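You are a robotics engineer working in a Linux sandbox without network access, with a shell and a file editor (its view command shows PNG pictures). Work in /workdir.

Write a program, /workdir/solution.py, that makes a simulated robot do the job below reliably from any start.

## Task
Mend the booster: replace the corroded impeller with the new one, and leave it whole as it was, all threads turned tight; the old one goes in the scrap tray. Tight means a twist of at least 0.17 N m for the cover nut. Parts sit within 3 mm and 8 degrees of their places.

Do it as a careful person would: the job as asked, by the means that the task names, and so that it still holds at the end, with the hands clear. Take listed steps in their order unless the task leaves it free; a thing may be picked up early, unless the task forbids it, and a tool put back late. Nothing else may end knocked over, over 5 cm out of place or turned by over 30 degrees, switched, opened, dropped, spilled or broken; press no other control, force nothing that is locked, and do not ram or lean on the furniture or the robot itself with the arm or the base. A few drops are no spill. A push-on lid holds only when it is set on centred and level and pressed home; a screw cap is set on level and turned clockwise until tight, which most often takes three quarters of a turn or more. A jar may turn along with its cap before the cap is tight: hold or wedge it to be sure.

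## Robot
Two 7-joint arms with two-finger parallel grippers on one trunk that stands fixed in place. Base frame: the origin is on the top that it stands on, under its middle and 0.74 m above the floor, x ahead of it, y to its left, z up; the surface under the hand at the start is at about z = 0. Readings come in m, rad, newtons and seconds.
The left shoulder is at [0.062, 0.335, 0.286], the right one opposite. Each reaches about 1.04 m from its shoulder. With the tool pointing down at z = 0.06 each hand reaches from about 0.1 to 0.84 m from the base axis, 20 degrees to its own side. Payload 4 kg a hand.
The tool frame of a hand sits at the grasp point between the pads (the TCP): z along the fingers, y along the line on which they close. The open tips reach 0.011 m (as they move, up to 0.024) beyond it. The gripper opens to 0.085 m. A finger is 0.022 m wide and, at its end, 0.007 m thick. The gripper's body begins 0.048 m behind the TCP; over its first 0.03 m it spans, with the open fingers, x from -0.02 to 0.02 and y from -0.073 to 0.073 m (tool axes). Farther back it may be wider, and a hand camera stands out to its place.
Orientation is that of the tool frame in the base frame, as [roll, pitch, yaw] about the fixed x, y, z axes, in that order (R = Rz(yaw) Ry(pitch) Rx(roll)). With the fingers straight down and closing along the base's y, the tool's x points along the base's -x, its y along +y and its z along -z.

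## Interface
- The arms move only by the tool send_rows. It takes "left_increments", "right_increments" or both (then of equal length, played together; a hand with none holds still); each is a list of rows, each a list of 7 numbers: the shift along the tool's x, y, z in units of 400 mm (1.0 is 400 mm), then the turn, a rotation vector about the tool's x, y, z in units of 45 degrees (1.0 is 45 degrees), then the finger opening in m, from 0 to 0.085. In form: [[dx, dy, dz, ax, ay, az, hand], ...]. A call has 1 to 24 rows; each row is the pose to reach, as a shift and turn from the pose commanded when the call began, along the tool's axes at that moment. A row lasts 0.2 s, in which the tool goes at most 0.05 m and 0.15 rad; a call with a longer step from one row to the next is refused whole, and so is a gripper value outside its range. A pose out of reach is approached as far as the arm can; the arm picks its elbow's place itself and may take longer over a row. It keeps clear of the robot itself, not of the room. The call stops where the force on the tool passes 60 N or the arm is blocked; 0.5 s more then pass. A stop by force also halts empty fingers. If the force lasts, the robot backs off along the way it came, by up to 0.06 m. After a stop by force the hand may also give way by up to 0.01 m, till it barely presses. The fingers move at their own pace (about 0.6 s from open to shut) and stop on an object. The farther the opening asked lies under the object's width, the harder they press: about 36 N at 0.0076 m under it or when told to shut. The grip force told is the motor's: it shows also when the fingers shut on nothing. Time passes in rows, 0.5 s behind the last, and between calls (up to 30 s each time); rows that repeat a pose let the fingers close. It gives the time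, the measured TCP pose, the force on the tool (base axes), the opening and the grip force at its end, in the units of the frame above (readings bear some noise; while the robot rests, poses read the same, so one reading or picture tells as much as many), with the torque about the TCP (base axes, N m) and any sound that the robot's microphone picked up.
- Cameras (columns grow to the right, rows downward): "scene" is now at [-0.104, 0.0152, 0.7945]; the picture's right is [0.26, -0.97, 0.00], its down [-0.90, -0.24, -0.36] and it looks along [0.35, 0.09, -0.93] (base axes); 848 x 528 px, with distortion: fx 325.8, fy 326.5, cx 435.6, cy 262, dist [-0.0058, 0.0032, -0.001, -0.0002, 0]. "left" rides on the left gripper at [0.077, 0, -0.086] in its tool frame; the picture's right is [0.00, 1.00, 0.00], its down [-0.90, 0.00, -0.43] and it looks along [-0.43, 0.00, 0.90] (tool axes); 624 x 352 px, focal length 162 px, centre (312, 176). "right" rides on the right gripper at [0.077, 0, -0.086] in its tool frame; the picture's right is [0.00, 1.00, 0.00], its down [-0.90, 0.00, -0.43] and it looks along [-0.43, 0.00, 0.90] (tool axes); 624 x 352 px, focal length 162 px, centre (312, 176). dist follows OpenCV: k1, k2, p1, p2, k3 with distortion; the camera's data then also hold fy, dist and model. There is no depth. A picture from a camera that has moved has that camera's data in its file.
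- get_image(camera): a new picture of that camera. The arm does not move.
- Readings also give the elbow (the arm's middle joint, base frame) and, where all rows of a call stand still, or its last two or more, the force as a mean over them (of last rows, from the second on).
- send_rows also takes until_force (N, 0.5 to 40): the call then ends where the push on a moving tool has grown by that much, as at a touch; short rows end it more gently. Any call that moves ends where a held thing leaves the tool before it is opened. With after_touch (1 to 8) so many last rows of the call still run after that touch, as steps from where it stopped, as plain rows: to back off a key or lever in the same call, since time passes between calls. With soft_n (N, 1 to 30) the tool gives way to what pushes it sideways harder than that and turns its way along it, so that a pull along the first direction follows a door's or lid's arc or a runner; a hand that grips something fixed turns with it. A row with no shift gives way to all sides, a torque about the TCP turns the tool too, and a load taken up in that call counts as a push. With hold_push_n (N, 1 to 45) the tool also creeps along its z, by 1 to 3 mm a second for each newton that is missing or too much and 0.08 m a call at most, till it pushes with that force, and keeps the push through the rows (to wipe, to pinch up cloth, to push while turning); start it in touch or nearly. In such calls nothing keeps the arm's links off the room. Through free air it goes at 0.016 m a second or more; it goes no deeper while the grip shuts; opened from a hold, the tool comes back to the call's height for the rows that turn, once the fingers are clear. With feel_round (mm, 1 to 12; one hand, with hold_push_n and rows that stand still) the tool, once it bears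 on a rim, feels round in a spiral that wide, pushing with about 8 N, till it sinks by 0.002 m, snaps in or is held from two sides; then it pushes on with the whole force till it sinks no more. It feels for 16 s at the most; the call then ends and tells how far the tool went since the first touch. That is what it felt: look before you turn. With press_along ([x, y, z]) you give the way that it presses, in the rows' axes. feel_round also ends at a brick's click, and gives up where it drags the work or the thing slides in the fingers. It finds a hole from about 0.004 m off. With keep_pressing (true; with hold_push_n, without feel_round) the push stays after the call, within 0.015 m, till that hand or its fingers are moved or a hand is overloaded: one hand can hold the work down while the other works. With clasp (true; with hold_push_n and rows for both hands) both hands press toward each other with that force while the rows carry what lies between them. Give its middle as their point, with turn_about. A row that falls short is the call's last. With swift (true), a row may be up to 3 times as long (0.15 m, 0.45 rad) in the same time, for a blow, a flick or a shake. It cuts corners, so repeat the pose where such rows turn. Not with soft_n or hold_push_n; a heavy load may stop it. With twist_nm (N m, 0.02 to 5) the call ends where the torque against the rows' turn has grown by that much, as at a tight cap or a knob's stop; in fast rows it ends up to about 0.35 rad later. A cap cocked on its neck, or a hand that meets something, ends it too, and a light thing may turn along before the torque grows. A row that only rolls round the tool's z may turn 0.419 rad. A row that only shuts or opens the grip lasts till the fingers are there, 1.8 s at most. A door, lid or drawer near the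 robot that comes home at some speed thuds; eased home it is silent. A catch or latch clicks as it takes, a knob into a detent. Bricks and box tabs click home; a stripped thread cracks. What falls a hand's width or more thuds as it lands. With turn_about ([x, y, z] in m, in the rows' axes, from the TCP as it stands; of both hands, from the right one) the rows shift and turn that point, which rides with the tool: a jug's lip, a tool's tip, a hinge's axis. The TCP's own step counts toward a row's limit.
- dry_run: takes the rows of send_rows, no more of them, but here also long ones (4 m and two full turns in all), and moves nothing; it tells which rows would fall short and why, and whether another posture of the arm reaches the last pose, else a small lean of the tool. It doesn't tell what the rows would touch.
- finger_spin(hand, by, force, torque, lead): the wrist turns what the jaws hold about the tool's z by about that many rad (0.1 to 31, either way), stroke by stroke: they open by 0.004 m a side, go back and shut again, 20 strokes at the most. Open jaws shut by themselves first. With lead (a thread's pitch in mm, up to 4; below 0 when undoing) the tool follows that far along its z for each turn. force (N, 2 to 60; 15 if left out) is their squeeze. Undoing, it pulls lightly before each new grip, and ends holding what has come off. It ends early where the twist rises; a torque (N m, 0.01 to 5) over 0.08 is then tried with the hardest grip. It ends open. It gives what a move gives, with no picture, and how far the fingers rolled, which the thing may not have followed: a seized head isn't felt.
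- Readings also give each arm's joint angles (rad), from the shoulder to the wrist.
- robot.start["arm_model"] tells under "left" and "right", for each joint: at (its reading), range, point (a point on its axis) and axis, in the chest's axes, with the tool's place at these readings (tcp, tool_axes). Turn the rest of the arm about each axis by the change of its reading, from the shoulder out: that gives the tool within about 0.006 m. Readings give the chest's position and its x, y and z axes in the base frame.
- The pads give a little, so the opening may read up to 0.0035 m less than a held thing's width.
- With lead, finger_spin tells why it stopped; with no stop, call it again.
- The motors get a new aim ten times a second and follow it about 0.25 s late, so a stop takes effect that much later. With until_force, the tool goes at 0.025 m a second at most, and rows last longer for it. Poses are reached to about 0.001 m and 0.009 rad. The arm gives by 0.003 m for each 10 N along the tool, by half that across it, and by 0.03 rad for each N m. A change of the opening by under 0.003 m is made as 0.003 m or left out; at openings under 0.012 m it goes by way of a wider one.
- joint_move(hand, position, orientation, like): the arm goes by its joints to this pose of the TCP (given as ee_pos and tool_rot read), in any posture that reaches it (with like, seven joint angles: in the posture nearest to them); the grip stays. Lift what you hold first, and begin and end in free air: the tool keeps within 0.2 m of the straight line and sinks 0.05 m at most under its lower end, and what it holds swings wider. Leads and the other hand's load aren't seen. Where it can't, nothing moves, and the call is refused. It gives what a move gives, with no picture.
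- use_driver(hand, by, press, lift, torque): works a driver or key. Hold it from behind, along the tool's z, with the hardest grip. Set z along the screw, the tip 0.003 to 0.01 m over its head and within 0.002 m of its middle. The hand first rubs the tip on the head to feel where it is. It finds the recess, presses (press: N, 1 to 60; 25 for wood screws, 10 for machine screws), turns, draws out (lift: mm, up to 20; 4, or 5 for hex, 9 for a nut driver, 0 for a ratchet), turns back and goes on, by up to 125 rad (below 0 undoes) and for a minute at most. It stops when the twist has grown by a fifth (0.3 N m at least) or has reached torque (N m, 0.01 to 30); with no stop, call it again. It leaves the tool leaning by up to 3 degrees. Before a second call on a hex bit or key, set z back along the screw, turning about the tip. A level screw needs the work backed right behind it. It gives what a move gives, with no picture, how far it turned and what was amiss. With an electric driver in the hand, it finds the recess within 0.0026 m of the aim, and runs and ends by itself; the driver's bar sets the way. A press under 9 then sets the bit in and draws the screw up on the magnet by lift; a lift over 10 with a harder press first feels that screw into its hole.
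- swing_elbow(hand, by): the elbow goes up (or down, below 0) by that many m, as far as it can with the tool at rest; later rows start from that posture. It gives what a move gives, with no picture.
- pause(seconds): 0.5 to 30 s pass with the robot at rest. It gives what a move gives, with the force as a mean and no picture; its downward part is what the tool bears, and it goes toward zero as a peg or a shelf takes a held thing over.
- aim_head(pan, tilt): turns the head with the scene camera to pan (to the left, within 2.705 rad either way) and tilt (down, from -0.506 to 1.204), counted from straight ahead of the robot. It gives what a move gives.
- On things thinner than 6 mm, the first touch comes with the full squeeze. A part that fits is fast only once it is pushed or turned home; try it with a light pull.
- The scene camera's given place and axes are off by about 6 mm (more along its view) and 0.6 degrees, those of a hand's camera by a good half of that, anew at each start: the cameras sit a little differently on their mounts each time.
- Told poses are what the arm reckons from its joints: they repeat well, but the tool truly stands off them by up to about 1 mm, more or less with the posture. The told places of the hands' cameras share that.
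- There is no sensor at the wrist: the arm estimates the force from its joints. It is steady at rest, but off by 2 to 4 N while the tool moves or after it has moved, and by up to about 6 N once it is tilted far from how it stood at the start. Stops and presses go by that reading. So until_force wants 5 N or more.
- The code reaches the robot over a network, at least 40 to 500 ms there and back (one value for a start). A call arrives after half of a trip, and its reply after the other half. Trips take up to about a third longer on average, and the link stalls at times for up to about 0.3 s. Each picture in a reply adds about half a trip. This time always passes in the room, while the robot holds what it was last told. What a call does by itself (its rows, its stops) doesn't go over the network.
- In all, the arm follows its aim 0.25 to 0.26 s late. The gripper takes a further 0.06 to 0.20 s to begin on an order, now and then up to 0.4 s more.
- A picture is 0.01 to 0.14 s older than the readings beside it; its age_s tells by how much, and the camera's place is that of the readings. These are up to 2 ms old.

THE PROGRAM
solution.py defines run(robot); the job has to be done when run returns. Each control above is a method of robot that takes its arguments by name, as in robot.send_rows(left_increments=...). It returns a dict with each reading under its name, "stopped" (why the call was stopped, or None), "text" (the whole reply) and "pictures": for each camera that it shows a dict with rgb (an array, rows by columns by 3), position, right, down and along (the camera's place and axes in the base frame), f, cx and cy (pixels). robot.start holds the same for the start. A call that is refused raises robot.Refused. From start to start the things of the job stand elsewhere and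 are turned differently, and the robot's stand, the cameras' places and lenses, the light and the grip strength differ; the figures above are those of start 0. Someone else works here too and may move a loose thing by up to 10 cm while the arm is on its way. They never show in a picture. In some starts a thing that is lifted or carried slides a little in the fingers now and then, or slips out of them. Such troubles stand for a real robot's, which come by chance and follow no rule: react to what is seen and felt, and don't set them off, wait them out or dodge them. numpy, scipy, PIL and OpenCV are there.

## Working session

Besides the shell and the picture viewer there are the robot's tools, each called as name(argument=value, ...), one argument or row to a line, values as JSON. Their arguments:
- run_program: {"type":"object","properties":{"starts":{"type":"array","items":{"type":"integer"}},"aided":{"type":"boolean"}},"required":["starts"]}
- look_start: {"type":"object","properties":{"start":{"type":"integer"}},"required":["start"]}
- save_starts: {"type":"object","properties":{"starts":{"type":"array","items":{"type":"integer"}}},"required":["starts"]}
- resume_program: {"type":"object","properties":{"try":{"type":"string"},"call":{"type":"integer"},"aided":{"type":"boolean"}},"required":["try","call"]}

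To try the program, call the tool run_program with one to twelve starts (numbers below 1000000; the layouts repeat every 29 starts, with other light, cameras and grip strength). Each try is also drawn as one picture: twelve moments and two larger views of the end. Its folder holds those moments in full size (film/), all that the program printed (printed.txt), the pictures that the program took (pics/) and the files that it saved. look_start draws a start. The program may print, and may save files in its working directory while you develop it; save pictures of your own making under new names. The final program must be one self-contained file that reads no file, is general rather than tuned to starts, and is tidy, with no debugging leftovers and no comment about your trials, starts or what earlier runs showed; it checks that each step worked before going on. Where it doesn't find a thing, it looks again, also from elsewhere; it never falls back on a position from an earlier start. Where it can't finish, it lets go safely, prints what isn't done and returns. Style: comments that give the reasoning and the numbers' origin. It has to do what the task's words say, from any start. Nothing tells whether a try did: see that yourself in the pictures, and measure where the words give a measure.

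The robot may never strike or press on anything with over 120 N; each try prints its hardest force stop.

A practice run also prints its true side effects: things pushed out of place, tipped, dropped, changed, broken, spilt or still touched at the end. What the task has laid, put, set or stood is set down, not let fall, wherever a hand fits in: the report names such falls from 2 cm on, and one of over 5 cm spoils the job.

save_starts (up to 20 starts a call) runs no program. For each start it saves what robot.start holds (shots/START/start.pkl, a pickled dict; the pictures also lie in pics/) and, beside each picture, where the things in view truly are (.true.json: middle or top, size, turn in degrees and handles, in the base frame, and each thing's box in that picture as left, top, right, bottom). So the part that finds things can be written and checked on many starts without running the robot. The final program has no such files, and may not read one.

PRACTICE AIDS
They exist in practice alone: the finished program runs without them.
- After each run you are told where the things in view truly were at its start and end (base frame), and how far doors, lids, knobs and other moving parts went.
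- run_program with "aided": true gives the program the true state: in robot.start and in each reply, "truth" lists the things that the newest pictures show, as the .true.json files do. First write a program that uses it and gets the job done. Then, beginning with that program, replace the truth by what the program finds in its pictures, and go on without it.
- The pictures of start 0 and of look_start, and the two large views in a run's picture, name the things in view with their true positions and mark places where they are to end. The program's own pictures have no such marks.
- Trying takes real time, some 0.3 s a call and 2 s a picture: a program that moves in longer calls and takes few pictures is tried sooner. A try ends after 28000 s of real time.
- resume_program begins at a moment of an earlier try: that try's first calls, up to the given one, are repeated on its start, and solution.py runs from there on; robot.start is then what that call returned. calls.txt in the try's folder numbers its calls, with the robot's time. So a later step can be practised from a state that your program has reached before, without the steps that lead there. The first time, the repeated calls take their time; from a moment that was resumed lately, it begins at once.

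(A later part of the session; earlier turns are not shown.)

```bash
cd /workdir && sed -n 420,760p src/d_job.py
```

```text
        expected = self.arm.hold.carried(self.arm.pose)
        seen = measure(view, expected, 0.004)
        if (not seen or apart(seen.centre, expected.centre) > shift
                or expected.kind is not NUT and abs(seen.yaw - expected.yaw) > turn):
            raise Trouble(f'the {expected.name} slid in the fingers')
        return seen

    def check_hold(self):
        """One picture cannot tell a slide down from one aside, so either calls for a new grip."""
        self.see_in_hand(0.0013, 0.05)

    def release(self):
        """Let go of a part that rests on something, and rise clear of it."""
        arm, hold = self.arm, self.arm.hold
        now, arm.hold = hold.carried(arm.pose), None
        hold.part.centre, hold.part.yaw, hold.part.tip = now.centre, now.yaw, np.zeros(3)
        arm.set_fingers(arm.width + PLAY)
        arm.shift_up(HOVER)

    def set_down(self, spots, costs, but=()):
        """Lower the part by touch at the best of these spots and let go. Returns whether it did.

        The hand leans to bring the part as near upright as it can. One that is still
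        tipped, but past its balance, rolls upright as it is let go.
        """
        arm, hold = self.arm, self.arm.hold
        poses, totals = [], []
        for lean in {np.clip(hold.lean, -lean, lean) for lean in LEANS}:
            rise = UP * hold.resting(lean)
            for (spot, cost), winding in product(zip(spots, costs), np.linspace(-2.1, 2.1, 7)):
                poses.append(hold.pose_for(spot + rise, arm.neutral(spot) + winding, lean))
                totals.append(cost + 0.002 * abs(winding - arm.winding(arm.pose) / 2)
                              + 0.1 * abs(lean - hold.lean))
        pose = self.choose(poses, totals, arm.width + PLAY, [hold.part, *but])
        if pose is None:
            return False
        # A part that has slid hangs up to some 8 mm lower than it is thought to, and a disc
        # that has swung round between the pads by nearly its diameter.
        slack = 0.012 if abs(arm.width - hold.width) < 0.007 else 0.06
        self.travel(pose.moved(UP * (slack + 0.028)))
        touched = arm.touch_down(pose.point[2] - 0.01, force=6)
        if touched and arm.pose.point[2] < pose.point[2] + slack:
            self.release()
            hold.part.centre[2] = spots[0][2] + hold.part.kind.height / 2
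            return True
        arm.shift_up(0.04)
        return False

    def put_aside(self):
        """Stand the part in the hand on bare bench near the pump, with room to take it again."""
        bench, hold = self.bench, self.arm.hold
        cells = bench.cells[::2, ::2]
        room = bench.room_round([hold.part])[::2, ::2] - hold.part.kind.radius
        # Ahead of the pump is best: what falls on the way then rolls away from the bench's edge.
        costs = 0.06 * apart(cells, self.axis + 0.1 * toward(0)) - 0.5 * np.minimum(room, 0.04)
        usable = (room > 0.01) & (cells[..., 0] > 0.08) & (apart(cells, self.axis) > 0.16)
        for arm in (self.arm, self.worker):
            usable &= (apart(cells, arm.shoulder) > 0.285) & (apart(cells, arm.shoulder) < 0.62)
        for spot in self.bad_spots:
            costs += 0.02 * (apart(cells, spot) < 0.03)
        for _ in range(4):
            best = np.argsort(costs[usable])[:150]
            if self.set_down(cells[usable][best], costs[usable][best]):
                return
            usable &= apart(cells, self.arm.pose.point) > 0.06
        raise Trouble(f'there is no room to put the {hold.part.name} down')

    def bring(self, part, heading=None):
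        """Carry a part from the bench to just above its seat, turned to fit it."""
        arm, seat = self.arm, self.seats[part]
        self.pick(part)
        if abs(arm.hold.lean) > 0.01:
            self.put_aside()
            self.pick(part, leans=[0.0])
        self.take(part, self.see_in_hand(0.004, np.inf))
        if heading is None:
            # The cover goes back the way round that it was, if the wrist allows.
            heading = arm.unwound(seat.yaw - arm.hold.yaw, self.axis)
            if part is not self.cover or abs(heading - arm.neutral(self.axis)) > 1.8:
                heading = arm.unwound(heading, self.axis, part.kind.period)
        self.travel(arm.hold.pose_for(seat.centre + UP * 0.05, heading))
        self.check_hold()
        return heading

    # -------- the nuts

    def stroke(self, nut):
        """The widest range of headings through which the hand can turn a nut on its stud."""
        headings = self.arm.neutral(nut.centre) + np.linspace(-2.25, 2.25, 46)
        gaps = self.bench.clearance([grasp_pose(nut, heading) for heading in headings],
                                    NUT.width + PLAY, but=self.parts, pump=False).min(axis=1)
        runs, count = ndimage.label(gaps > 0.008)
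        if count == 0:
            raise Trouble(f'there is no room to turn the {nut.name}')
        free = headings[runs == np.argmax(np.bincount(runs)[1:]) + 1]
        return free[0], free[-1]

    def comes_free(self):
        """Pull 4 mm. A loose nut comes along; one on its thread holds the hand with some 12 N."""
        arm, before = self.arm, self.arm.pose.point[2]
        arm.shift_up(0.004)
        if arm.pose.point[2] - before > 0.001 and arm.force[2] > -6:
            return True
        arm.shift_up(-0.004)
        return False

    def unscrew(self, nut):
        """Turn a nut off its stud, with a light pull before each new grip, and put it aside."""
        arm, (first, last) = self.arm, self.stroke(nut)
        grasp = grasp_pose(nut, first)
        self.travel(grasp.moved(UP * 0.035), NUT.width + PLAY)
        arm.settle(grasp.moved(UP * 0.02))
        if arm.touch_down(grasp.point[2], force=10):
            raise Trouble(f'the fingers met something above the {nut.name}')
        arm.settle(grasp)
        for _ in np.arange(0, 1.5 * THREAD_TURNS * TURN, last - first):
            arm.roll(first - last, SHUT, PITCH)
            if arm.empty:
                raise Astray(nut, 'is gone from its stud')
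            if self.comes_free():
                self.take(nut, replace(nut, centre=nut.centre + arm.pose.point - grasp.point))
                return self.put_aside()
            arm.roll(last - first, NUT.width + PLAY)
        raise Trouble(f'the {nut.name} does not come off')

    def take_off(self, nut):
        if self.seated(nut):
            self.unscrew(nut)

    def start_nut(self, nut, first, last):
        """Stand a nut on its stud and turn it till the thread holds it."""
        arm, seat = self.arm, self.seats[nut]
        self.bring(nut, last)
        start = seat.centre + UP * THREAD_TURNS * PITCH
        for shift in [np.zeros(3), *circle(0.002, 3)]:
            pose = arm.hold.pose_for(start + shift, last)
            arm.settle(pose.moved(UP * 0.008))
            if not arm.touch_down(pose.point[2] - 0.004, force=6):
                continue
            arm.shift_up(-0.0015)   # presses with about 5 N
            arm.roll(last - first, SHUT, PITCH)
            arm.shift_up(0.0015)
            if not self.comes_free():
                arm.hold, nut.centre = None, seat.centre
                return
            arm.shift_up(0.008)
        raise Trouble(f'the {nut.name} does not take the thread')

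    def is_tight(self):
        """Twist the nut a little and open the fingers, to see what twist the wrist sheds.

        The reading's offset drops out of that, which leaves it true to about 0.03 N m; the
        job asks for 0.17. How much the pads pass on before they slip depends on how they
        meet the nut's twelve lobes, so the steps cover more than one lobe.
        """
        for _ in range(10):
            self.arm.roll(0.07, SHUT, PITCH)
            twist = self.arm.twist
            self.arm.set_fingers(NUT.width + PLAY)
            if twist - self.arm.twist > 0.24:
                return True
        return False

    def screw_on(self, nut):
        """Start a nut, run it down stroke by stroke, and prove that it is tight."""
        arm, seat = self.arm, self.seats[nut]
        first, last = self.stroke(seat)
        if self.seated(nut):
            turns = THREAD_TURNS
            self.travel(grasp_pose(seat, last).moved(UP * 0.035), NUT.width + PLAY)
        else:
            self.start_nut(nut, first, last)
            turns = (last - first) / TURN

        arm.roll(arm.pose.heading - last, NUT.width + PLAY)
        arm.settle(grasp_pose(seat, last).moved(UP * max(THREAD_TURNS - turns, 0) * PITCH))
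        while turns < 2 * THREAD_TURNS:
            # The reading scatters by some 0.15 N m, so a lower stop would end free strokes.
            stopped = arm.roll(last - first, SHUT, PITCH, twist_nm=0.35)
            turns += (last - arm.pose.heading) / TURN
            if stopped or turns > THREAD_TURNS + 0.3:
                arm.roll(arm.pose.heading - (first + last) / 2 - 0.3, NUT.width + PLAY)
                if self.is_tight():
                    arm.shift_up(0.035)
                    if turns > THREAD_TURNS - 1.5:
                        return
                    self.unscrew(nut)
                    raise Astray(nut, 'jammed before it was down')
            arm.roll(arm.pose.heading - last, NUT.width + PLAY)
        raise Trouble(f'the {nut.name} does not get tight')

    # -------- the cover and the impellers

    def hover_over_seat(self, part):
        """Go to just above a part's seat, turned square to it. Returns the heading."""
        seat = self.seats[part]
        heading = self.arm.unwound(seat.yaw + TURN / 2, self.axis, part.kind.period)
        self.travel(grasp_pose(seat, heading).moved(UP * 0.035), part.kind.width + PLAY)
        return heading

    def draw_off(self, part, heading):
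        """Grip a part in its seat and lift it slowly off the studs or the shaft."""
        self.grip(part, grasp_pose(part, heading), part.kind.width)
        self.arm.shift_up(0.03, step=0.005)

    def lift_cover(self):
        if self.seated(self.cover):
            self.draw_off(self.cover, self.hover_over_seat(self.cover))
            self.put_aside()

    def lay_in_tray(self):
        """The tray is loose too, so see it again before the impeller goes into it."""
        for _ in range(3):
            # From this far, and this far ahead, it shows whole above the fingers and their load.
            before, view = self.tray.centre, self.look_at(self.tray.centre, 0.2, ahead=0.03)
            if not view or not self.spot_again(self.tray, view):
                raise Astray(self.tray, 'is not where it was')
            if apart(self.tray.centre, before) < 0.03:
                floor = at_height(self.tray.centre, TRAY_FLOOR)
                if self.set_down([floor], [0.0], but=[self.tray]):
                    return
        raise Trouble('the corroded impeller could not be laid in the tray')

    def scrap_old(self):
        """Draw the corroded impeller off the shaft, lay it in the tray, and see that it is in."""
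        arm, old = self.arm, self.old
        if self.seated(old):
            heading = self.hover_over_seat(old)
            seen = measure(arm.look(), old, 0.003)
            if not seen:
                raise Trouble('the corroded impeller is not to be seen in the pump')
            # Its bore shows how the shaft stands. Square to the pump is the finer measure.
            if abs(seen.yaw - old.yaw) > 0.06:
                self.seats[self.new].yaw = seen.yaw
            self.draw_off(old, heading)
            self.lay_in_tray()
        elif not self.scrapped(old):
            self.pick(old)
            self.lay_in_tray()
        view = self.look_at(old.centre, 0.1) or arm.look()
        if not self.spot_again(old, view):
            raise Astray(old, 'is not to be seen in the tray')
        # A ring round it is half red or more in the tray, and a third red at most beside it.
        if view.sample(view.colours['red'], old.centre + circle(0.036)).mean() < 0.4:
            raise Astray(self.tray, 'is not round the corroded impeller')

    def fit(self, part):
        """Lower the new impeller onto the shaft, or the cover onto the studs.

        Both go in from about 1.2 mm and 2 degrees off. If they miss they stop 12 mm or
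        more too high, and the hand tries a little turned or to one side.
        """
        arm, seat = self.arm, self.seats[part]
        heading = self.bring(part)
        twist = 0.03 if part is self.cover else 0.06
        tries = [(np.zeros(3), turn) for turn in (0, twist, -twist)]
        tries += [(shift, 0) for shift in circle(0.0015, 6)]
        for shift, turn in tries:
            pose = arm.hold.pose_for(seat.centre + shift, heading + turn)
            arm.settle(pose.moved(UP * 0.021))
            arm.touch_down(pose.point[2] - 0.004, force=8)
            if arm.pose.point[2] < pose.point[2] + 0.003:
                self.release()
                part.centre = seat.centre
                return
            arm.shift_up(0.006)
            self.check_hold()
        raise Trouble(f'the {part.name} does not go home')

    # -------- the whole

    def back_off(self):
        """After a mishap: get the hand empty and free, without letting anything fall."""
        arm = self.arm
        if self.bench is None:
            return
        if arm.hold:
            # It may be the arm's posture that is in the way.
            try:
                self.put_aside()
            except Astray:
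                raise
            except Trouble:
                arm.park()
                self.put_aside()
        else:
            arm.set_fingers(max(arm.opening, arm.width + PLAY))
            arm.park()

    def steps(self):
        yield 'find the pump, the new impeller and the tray', self.survey
        for nut in self.nuts:
            yield f'take the {nut.name} off', partial(self.take_off, nut)
        yield 'take the cover off', self.lift_cover
        yield 'lay the corroded impeller in the tray', self.scrap_old
        for part in (self.new, self.cover):
            yield f'fit the {part.name}', partial(self.fit, part)
        for nut in self.nuts:
            yield f'screw the {nut.name} tight', partial(self.screw_on, nut)

    def attempt(self, step):
        """Try a step till it works. Returns None, or the last trouble if it never does."""
        troubles = []
        while len(troubles) < 20 and sum(isinstance(each, Lost) for each in troubles) < 2:
            try:
                if troubles:
                    self.back_off()
                for part in reversed(self.parts):
                    if part in self.strays:
                        self.retrieve(part)
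                self.use(self.worker)
                return step()
            except (Trouble, self.robot.Refused) as trouble:
                troubles.append(trouble)
                if isinstance(trouble, Astray):
                    self.strays.add(trouble.part)
                if self.arm and self.arm.hold:
                    self.strays.add(self.arm.hold.part)
        return troubles[-1]


def run(robot):
    job = Job(robot)
    steps = list(job.steps())
    for number, (_, step) in enumerate(steps):
        trouble = job.attempt(step)
        if trouble:
            print(f'Stopped, as {trouble}. Not done:', '; '.join(n for n, _ in steps[number:]))
            with suppress(Trouble, robot.Refused):
                job.back_off()
            break
    else:
        print('The booster is mended.')
    if job.arm:
        job.arm.park()
```

```bash
cd /workdir && cat src/a_head.py src/c_arm.py
```

```text
"""Mend the booster pump: nuts off, cover off, impellers swapped, cover on, nuts tight.

The arm nearer the pump does the job. It first calibrates its hand camera on the three
nuts and maps the bench. Every loose part is looked at again just before it is gripped,
measured in the hand, checked for sliding before it is fitted, and set down by touch.
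A part that slips out or is moved is searched for and stood upright again, and the other
arm fetches what the first cannot reach.

Lengths are in m, angles in rad, forces in N, all in the base frame.
"""
from contextlib import suppress
from dataclasses import dataclass, field, replace
from functools import partial
from itertools import pairwise, product

import cv2
import numpy as np
from scipy import interpolate, ndimage, optimize
from scipy.spatial.transform import Rotation

UP = np.array([0.0, 0.0, 1.0])
TURN = 2 * np.pi

# The pump, as measured in rectified pictures and by touch. Heights are above the bench.
STUD_CIRCLE = 0.054     # radius on which the three studs stand
STUD_TOP = 0.166
COVER_SEAT = 0.150      # underside of the seated cover
NUT_SEAT = 0.158        # top of the cover's plate, underside of a tight nut
IMPELLER_SEAT = 0.1415  # underside of the seated impeller
BORE = 0.0084           # side of the impellers' square bore; the shaft's is 0.008
PITCH = 0.001           # of the studs' thread
THREAD_TURNS = 6.0      # from tight to free
TRAY_FLOOR = 0.004
TRAY_RIM = 0.028

# The hand and the arm.
WIDE = 0.085            # full opening
SHUT = 0.0              # asking for this opening gives the hardest grip
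PLAY = 0.014            # open fingers pass a part with half of this to spare on either side
PAD_SPOT = 0.0185       # parts are held this far beyond the TCP, 5 mm short of the tips
WRIST = 0.309           # from the TCP back to the middle of the wrist (arm model)
UPPER_ARM, FOREARM = 0.421, 0.314
REACH = (0.265, 0.70)   # from shoulder to wrist, set by the range of the elbow
TWIST = 2.3             # heading either side of neutral; joint 7 ends at 3.05
LEANS = (0.0, 0.2, 0.35, 0.5, 0.65, 0.8, 0.9, 1.05)     # any more and the hand meets the bench
HOVER = 0.06            # the last look at a part is taken this far above its grasp
SURVEYED = 0.7          # the bench is mapped and searched this far round the pump
FLOORS = (0.0, 0.03, 0.06, 0.11, 0.15)  # what falls may land on other things, or on the pump
OVERVIEW = 0.34         # TCP height for wide looks; the leaflets are 0.265 high


@dataclass(frozen=True)
class Kind:
    """One sort of part as it lies upright: a disc, with a handle on it for the fingers."""
    colour: str
    radius: float   # of its footprint
    body: float     # radius of the disc
    ledge: float    # height of the disc, which the fingertips have to stay above
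    width: float    # of the handle: the hub, the knob, the whole nut
    height: float
    hold: float     # height of the pads' spot; the tips then stay 4 mm or more over the ledge
    period: float   # it looks the same after this turn


NUT = Kind('brass', 0.0125, 0.012, 0.0, 0.0245, 0.018, 0.0125, TURN)
COVER = Kind('blue', 0.066, 0.045, 0.008, 0.032, 0.031, 0.0245, TURN / 3)
NEW_IMPELLER = Kind('brass', 0.029, 0.0285, 0.007, 0.021, 0.023, 0.017, TURN / 4)
OLD_IMPELLER = replace(NEW_IMPELLER, colour='green')
TRAY = Kind('red', 0.085, 0.06, 0.0, 0.17, TRAY_RIM, 0.0, TURN / 2)


@dataclass(eq=False)
class Part:
    """A loose thing and how it lay when it was last seen."""
    name: str
    kind: Kind
    centre: np.ndarray = None
    yaw: float = 0.0    # of the bore's sides, or of the cover's first ear
    tip: np.ndarray = field(default_factory=lambda: np.zeros(3))    # rotation from upright

    @property
    def base(self):
        return self.rims()[..., 2].min()

    @property
    def axis(self):
        return Rotation.from_rotvec(self.tip).apply(UP)

    def on_axis(self, height):
        return self.centre + self.axis * (height - self.kind.height / 2)

    def standing_on(self, floor):
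        return replace(self, centre=self.centre + UP * (floor - self.base))

    def placed(self, points):
        """Where points are that are given from the middle of its underside, were it upright."""
        turn = Rotation.from_rotvec(self.tip).as_matrix()
        return self.centre + (points - UP * self.kind.height / 2) @ turn.T

    def rims(self):
        """For each of the cylinders that make it up, points round both its ends."""
        kind = self.kind
        # A nut is a head on a collar; it takes the thread only with the collar down.
        radius, step = (0.0065, 0.004) if kind is NUT else (kind.body, kind.ledge)
        solids = [(circle(kind.width / 2), step, kind.height), (circle(radius), 0, step)]
        if kind is COVER:
            solids += [(ear + circle(0.012), 0, step) for ear in circle(STUD_CIRCLE, 3, self.yaw)]
        return self.placed(np.array([cylinder(*solid) for solid in solids]))

    def mouths(self, top):
        """Where its holes come out, on its top or else on its underside."""
        if self.kind is COVER:
            return self.placed(circle(STUD_CIRCLE, 3, self.yaw) + UP * COVER.ledge * top)
        return self.placed(UP[None] * self.kind.height * top)


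class Trouble(Exception):
    """A step did not work."""


class Lost(Trouble):
    """Neither arm finds a part where it can take it."""


class Astray(Trouble):
    """A part has fallen, is gone from its place, or cannot be taken as it lies."""

    def __init__(self, part, how):
        super().__init__(f'the {part.name} {how}')
        self.part = part


# ---------------------------------------------------------------- geometry

def fold(angle, period=TURN):
    """The equivalent angle that is nearest to zero."""
    return (angle + period / 2) % period - period / 2


def toward(angle):
    return np.array([np.cos(angle), np.sin(angle), 0.0])


def at_height(point, z):
    return np.array([point[0], point[1], z])


def apart(a, b):
    """Distance along the bench."""
    return np.hypot(a[..., 0] - b[..., 0], a[..., 1] - b[..., 1])


def circle(radius, count=24, first=0.0):
    angles = first + np.arange(count) * TURN / count
    return radius * np.column_stack([np.cos(angles), np.sin(angles), np.zeros(count)])


def cylinder(rim, bottom, top):
    return np.vstack([rim + UP * bottom, rim + UP * top])


def square(side, yaw):
    """Points on the sides of a square, short of its corners, which blur."""
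    edge = [(side / 2, along, 0.0) for along in np.linspace(-0.3, 0.3, 5) * BORE]
    return np.concatenate([Rotation.from_rotvec(UP * (yaw + k * TURN / 4)).apply(edge)
                           for k in range(4)])


def grid(centre, half, step):
    """A level square of points."""
    line = np.arange(-half, half + step / 2, step)
    x, y = np.meshgrid(line, line, indexing='ij')
    return centre + np.stack([x, y, np.zeros_like(x)], axis=-1)


def ramp(value, low, high):
    return np.clip((value - low) / (high - low), 0, 1)


def peak(scores):
    return np.unravel_index(np.argmax(scores), scores.shape)


@dataclass(frozen=True)
class Pose:
    """A pose of the tool, fingers down.

    The camera stands out toward `heading`, which is not wrapped, as the way that the
    wrist is wound matters. `lean` tips the tool about the closing line, camera up.
    """
    point: np.ndarray
    heading: float
    lean: float = 0.0

    @property
    def axes(self):
        ahead, across = toward(self.heading), toward(self.heading - TURN / 4)
        cos, sin = np.cos(self.lean), np.sin(self.lean)
        return np.column_stack([cos * ahead + sin * UP, across, sin * ahead - cos * UP])

    def moved(self, shift, turn=0.0):
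        return Pose(self.point + shift, self.heading + turn, self.lean)

    def at_height(self, z):
        return Pose(at_height(self.point, z), self.heading, self.lean)


# ---------------------------------------------------------------- moving

@dataclass(frozen=True)
class Hold:
    """How a part sits in the hand."""
    part: Part
    offset: np.ndarray  # of its centre from the TCP, in tool axes
    yaw: float          # its yaw less the tool's heading
    lean: float         # the tool's lean at which it is upright
    width: float        # between the pads

    def carried(self, pose):
        """The part as it should be with the tool at this pose."""
        return replace(self.part, centre=pose.point + pose.axes @ self.offset,
                       yaw=pose.heading + self.yaw, tip=pose.axes[:, 1] * (pose.lean - self.lean))

    def pose_for(self, centre, heading, lean=0.0):
        pose = Pose(centre, heading, lean)
        return pose.moved(-pose.axes @ self.offset)

    def resting(self, lean):
        """Height of its centre when it rests on something, with the tool at this lean."""
        part = self.carried(Pose(UP, 0.0, lean))
        return part.centre[2] - part.base


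class Arm:
    """One arm: its readings, its camera and its plain moves."""

    def __init__(self, robot, side):
        self.robot, self.side = robot, side
        self.sign = 1 if side == 'left' else -1
        self.shoulder = np.add(robot.start['arm_model'][side]['point'][1],
                               robot.start['chest position'])
        self.mount = np.zeros(6)
        self.hold = None
        self.bad_grasps = []
        self.read(robot.start)
        self.opening = min(self.width, WIDE)

    def read(self, reply):
        point = np.array(reply[self.side + '_ee_pos'])
        self.axes = Rotation.from_euler('xyz', reply[self.side + '_tool_rot']).as_matrix()
        # Joint 7 tells which way the wrist is wound: it is near zero at the neutral heading.
        wound = self.neutral(point) - self.sign * reply[self.side + '_joint angles'][6]
        heading = wound + fold(np.arctan2(self.axes[0, 1], -self.axes[1, 1]) - wound)
        self.pose = Pose(point, heading, np.arctan2(self.axes[2, 0], -self.axes[2, 2]))
        self.width = reply[self.side + '_grip_width']
        self.force = np.array(reply[self.side + '_contact_force'])
        self.twist = reply[self.side + '_wrist_torque'][2]

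    @property
    def empty(self):
        """Whether the fingers have shut further than the thinnest disc, of 7 mm, lets them."""
        return self.width < 0.003

    def neutral(self, point):
        """The heading straight away from the shoulder, which leaves the wrist unwound."""
        return np.arctan2(point[1] - self.shoulder[1], point[0] - self.shoulder[0])

    def unwound(self, heading, point, period=TURN):
        """The equivalent heading that is nearest to neutral at this point."""
        return self.neutral(point) + fold(heading - self.neutral(point), period)

    def winding(self, pose):
        return pose.heading - self.neutral(pose.point)

    def stretch(self, pose):
        return np.linalg.norm(pose.point - WRIST * pose.axes[:, 2] - self.shoulder)

    def reaches(self, pose, spare=0.0):
        """Whether the arm can take this pose with its elbow up.

        Where the wrist would have to bend backward, or a joint of it nears its end, the
        arm swings its elbow down toward the bench instead.
        """
        axes = pose.axes
        wrist = pose.point - WRIST * axes[:, 2]
        stretch, bearing = np.linalg.norm(wrist - self.shoulder), self.neutral(wrist)
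        if not REACH[0] + spare < stretch < REACH[1] - spare:
            return False
        slope = np.arcsin((wrist - self.shoulder)[2] / stretch) - np.arccos(
            (FOREARM ** 2 + stretch ** 2 - UPPER_ARM ** 2) / (2 * FOREARM * stretch))
        forearm = np.cos(slope) * toward(bearing) + np.sin(slope) * UP
        hinge = np.cross(axes[:, 2], forearm)
        swivel = np.arccos(hinge @ toward(bearing - TURN / 4) / (np.linalg.norm(hinge) + 1e-9))
        bend = np.arccos(axes[:, 2] @ forearm)
        winding = self.winding(pose)
        roll = winding + fold(np.arctan2(-hinge @ axes[:, 0], hinge @ axes[:, 1]) - winding)
        return swivel < 1.35 and bend < 2.0 and abs(roll) < 2.9

    def raised(self, pose, z):
        """The pose at this height, drawn in if the arm is too short for it there."""
        pose = pose.at_height(z)
        while self.stretch(pose) >= REACH[1]:
            pose = pose.moved(-0.01 * toward(self.neutral(pose.point)))
        return pose

    def way_up(self, pose, z):
        """The two corners on the way from a pose to this height, where the tool ends upright.

        It keeps its lean, which may be what keeps it clear, as far up as the wrist allows.
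        """
        turn = pose
        for height in np.linspace(pose.point[2], z, 20):
            if not self.reaches(self.raised(pose, height)):
                break
            turn = self.raised(pose, height)
        return [turn, self.raised(replace(pose, lean=0.0), z)]

    def look(self):
        """A picture, taken at rest, as the arm may creep by 1 mm after a move."""
        self.read(self.robot.pause(seconds=0.5))
        picture = self.robot.get_image(camera=self.side)['pictures'][self.side]
        return View(picture, self.mount, self.width)

    def row(self, shift=(0, 0, 0), turn=(0, 0, 0)):
        return [*np.divide(shift, 0.4), *np.divide(turn, TURN / 8), self.opening]

    def rows_to(self, poses):
        return [self.row(self.axes.T @ (pose.point - self.pose.point),
                         Rotation.from_matrix(self.axes.T @ pose.axes).as_rotvec())
                for pose in poses]

    def send(self, rows, **stops):
        """Play rows. Returns whether a stop ended them early."""
        reply = self.robot.send_rows(**{self.side + '_increments': rows}, **stops)
        self.read(reply)
        if self.hold and self.empty:
            part, last, self.hold = self.hold.part, self.hold.carried(self.pose), None
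            part.centre, part.yaw = at_height(last.centre, part.kind.height / 2), last.yaw
            raise Astray(part, 'slipped out of the hand')
        if 'out of reach' in reply['text']:
            raise Trouble('a pose was out of reach')
        return bool(reply['stopped'])

    def follow(self, poses):
        """Go through free air. Calls stay under half a turn, where a rotation vector flips."""
        for first in range(0, len(poses), 21):
            if self.send(self.rows_to(poses[first:first + 21])):
                raise Trouble('the arm was stopped on its way')

    def can_follow(self, poses):
        """Ask the robot, which also knows its joint limits and its own body."""
        keys = poses[::-int(np.ceil(len(poses) / 20))][::-1]
        return 'fall short' not in self.robot.dry_run(
            **{self.side + '_increments': self.rows_to(keys)})['text']

    def through(self, *corners):
        return [pose for ends in pairwise(corners) for pose in self.line(*ends)]

    def line(self, start, goal):
        """Poses from start to goal: straight, but for a bend to keep 0.3 m off the shoulder."""
        ends = [[*pose.point, self.winding(pose), pose.lean] for pose in (start, goal)]
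        way = np.linspace(*ends, 100)
        out = apart(way, self.shoulder)
        bend = np.maximum(min(0.3, out[0], out[-1]) / out - 1, 0)
        way[:, :2] += bend[:, None] * (way[:, :2] - self.shoulder[:2])
        way[:, 3] += self.neutral(way.T)
        # A row may go 0.05 m and 0.15 rad; parts are carried at half that speed.
        steps = np.diff(way, axis=0, prepend=way[:1])
        rows = np.cumsum(1e-6 + np.maximum(
            np.linalg.norm(steps[:, :3], axis=1) / (0.025 if self.hold else 0.045),
            np.linalg.norm(steps[:, 3:], axis=1) / 0.135))
        marks = np.linspace(0, rows[-1], int(np.ceil(rows[-1])) + 1)[1:]
        return [Pose(row[:3], *row[3:]) for row in interpolate.interp1d(rows, way, axis=0)(marks)]

    def park(self):
        """Go high and out on the arm's own side, elbow up and all joints far from their ends."""
        point = self.shoulder + (0.33, self.sign * 0.1, 0.14)
        goal = Pose(point, self.neutral(point))
        with suppress(Trouble):     # a joint at its end is what the next move cures
            self.follow(self.through(self.pose, *self.way_up(self.pose, point[2]), goal))
        # A move by the joints may swing 0.2 m wide and sink 0.05 m, so it has to start high.
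        if self.pose.point[2] > OVERVIEW - 0.01:
            with suppress(self.robot.Refused):
                self.read(self.robot.joint_move(
                    hand=self.side, position=point.tolist(), like=[-0.3, 0.2, 0, 1.5, 0, 1.4, 0],
                    orientation=Rotation.from_matrix(goal.axes).as_euler('xyz').tolist()))

    def settle(self, pose):
        """Go to a pose close by. A move ends up to 1 mm off, so try for half of that."""
        for _ in range(3):
            self.follow(self.line(self.pose, pose))
            if apart(self.pose.point, pose.point) < 0.0005:
                return

    def shift_up(self, rise, step=0.02, **stops):
        """Go straight up or down from the pose last commanded, which holds in contact too."""
        count = min(24, int(np.ceil(abs(rise) / step)))
        shifts = np.linspace(0, rise, count + 1)[1:]
        return self.send([self.row(self.axes[2] * shift) for shift in shifts], **stops)

    def touch_down(self, lowest, force=7):
        """Sink till the hand meets something, to `lowest` at most. Returns whether it did."""
        return self.shift_up(lowest - self.pose.point[2], 0.004, until_force=force)

    def set_fingers(self, opening):
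        self.opening = min(opening, WIDE)
        self.send([self.row()])

    def roll(self, angle, opening, pitch=0.0, **stops):
        """Set the fingers, then roll clockwise as seen from above, along a thread if given."""
        self.opening = opening
        angles = np.linspace(0, angle, int(np.ceil(abs(angle) / 0.41)) + 1)
        return self.send([self.row(UP * pitch * a / TURN, UP * a) for a in angles], **stops)


FINGERS = 8     # so many of the hand's balls, which come first, are its fingertips


def hand_shape(opening):
    """Balls (x, y, z, radius in tool axes) that wrap the hand."""
    half = opening / 2
    balls = [(x, side * (half + 0.004), z, 0.006)
             for x in (-0.006, 0.006) for side in (-1, 1) for z in (0.018, 0.0)]
    for side in (-1, 1):
        balls += [(0, side * (half + 0.014), -0.035, 0.018),    # finger links
                  (0, side * (0.04 + half / 3), -0.07, 0.02),   # knuckles
                  (0.062, side * 0.03, -0.155, 0.024)]          # housing on the wrist
    balls += [(0.08, 0, -0.097, 0.024), (-0.04, 0, -0.1, 0.022)]    # camera, box opposite
    balls += [(0, 0, -0.07, 0.025), (0, 0, -WRIST, 0.055)]
    balls += [(0, 0, -z, 0.04) for z in np.arange(0.115, 0.28, 0.025)]
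    return np.array(balls)


class Bench:
    """What stands in the hand's way: the pump, the robot, the loose parts and all else."""

    CELL = 0.01
    LAYERS = 30     # nothing on the bench is higher than the leaflets

    def __init__(self, axis, pipes, shoulders, parts):
        self.axis, self.parts = axis, parts
        self.cells = grid(axis, SURVEYED, self.CELL)
        self.empty = np.zeros((*self.cells.shape[:2], self.LAYERS), bool)
        self.loose = np.zeros(self.cells.shape[:2], bool)
        ahead, across = toward(pipes), toward(pipes + TURN / 4)
        # Upright cylinders (centre, radius, top), measured in side views.
        self.pump = [(axis, 0.053, COVER_SEAT)]
        for stud in axis + circle(STUD_CIRCLE, 3, pipes + TURN / 2):
            self.pump += [(stud, 0.012, COVER_SEAT), (stud, 0.003, STUD_TOP)]
        for side in (-1, 1):
            self.pump += [(axis + 0.065 * ahead + side * 0.025 * across, 0.02, 0.15),   # pipes
                          (axis - 0.062 * ahead + side * 0.017 * across, 0.023, 0.11)]  # box
        # The arms' feet; the head post's foot, the plate on it and its pole, which leans back.
        self.body = [(shoulder, 0.05, 0.35) for shoulder in shoulders]
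        self.body += [(np.zeros(3), 0.05, 0.07)]
        self.body += [(x * toward(0), 0.032, 0.105) for x in np.arange(-0.11, 0.06, 0.04)]
        self.body += [(-0.16 * z * toward(0), 0.03, z + 0.15) for z in np.arange(0.05, 0.7, 0.15)]

    def carve(self, views, loose=()):
        """Map the rest: space through which some view sees bare wood is empty.

        Loose parts in these views are left out of the map, as they are followed one by one.
        """
        voxels = self.cells[:, :, None] + (np.arange(self.LAYERS)[:, None] + 0.5) * self.CELL * UP
        for view in views:
            self.empty |= view.sample(view.bare_bench(self.axis), voxels) > 0.9
        for part in loose:
            self.loose |= apart(self.cells, part.centre) < part.kind.radius + 0.02
        # Things stand on the bench, so a column ends at its first empty voxel.
        heights = ndimage.grey_closing(np.cumprod(~self.empty, axis=2).sum(axis=2), 3) * self.CELL
        heights[self.loose & (heights < 0.15)] = 0
        self.floor_gap = ndimage.distance_transform_edt(heights == 0) * self.CELL
        # The cylinders fit the pump and the robot more closely than their outlines do.
        heights[apart(self.cells, self.axis) < 0.115] = 0
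        for centre, radius, _ in self.body:
            heights[apart(self.cells, centre) < radius + 0.03] = 0
        # A leaflet's top corners hang free, 7 cm from its struts, but above its own foot.
        levels = (np.arange(self.LAYERS) + 0.5) * self.CELL
        solid = ndimage.binary_dilation(levels < heights[..., None], np.ones((3, 3, 3)), 7,
                                        mask=~self.empty & (heights[..., None] > 0))
        under = np.cumsum(solid[..., ::-1], axis=2)[..., ::-1] > 0
        free = np.pad(~under, ((0, 0), (0, 0), (0, 10)), constant_values=True)
        self.gap = (ndimage.distance_transform_edt(free) - 0.5) * self.CELL

    def known(self, but=()):
        return [part for part in self.parts if part not in but and part.centre is not None]

    def room_round(self, but):
        """For each cell, the distance along the bench to whatever is nearest."""
        return np.min([self.floor_gap - self.CELL / 2]
                      + [apart(self.cells, part.centre) - part.kind.radius
                         for part in self.known(but)], axis=0)

    def clearance(self, poses, opening, hold=None, but=(), pump=True):
        """For each pose, the gaps from the balls of the hand and its load to anything else."""
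        balls = hand_shape(opening)
        hand = slice(FINGERS, len(balls))
        if hold:
            but, level = (*but, hold.part), Pose(np.zeros(3), 0.0)
            load = hold.carried(level).rims()[:, ::2].reshape(-1, 3) @ level.axes
            balls = np.vstack([balls, np.column_stack([load, np.zeros(len(load))])])
        points = np.array([pose.point + balls[:, :3] @ pose.axes.T for pose in poses])
        index = (points - self.cells[0, 0] - UP * self.CELL / 2) / self.CELL
        gaps = ndimage.map_coordinates(self.gap, np.moveaxis(index, 2, 0), order=1, mode='nearest')
        gaps[:, hand] = np.minimum(gaps[:, hand], points[:, hand, 2])
        loose = [(rim.mean(axis=0), apart(rim, rim.mean(axis=0)).max(), rim[:, 2].max())
                 for part in self.known(but) for rim in part.rims()]
        for centre, radius, top in self.body + loose + (self.pump if pump else []):
            out, over = apart(points, centre) - radius, points[..., 2] - top
            outside = np.hypot(np.maximum(out, 0), np.maximum(over, 0))
            gaps = np.minimum(gaps, outside + np.minimum(np.maximum(out, over), 0))
        return gaps - balls[:, 3]
```

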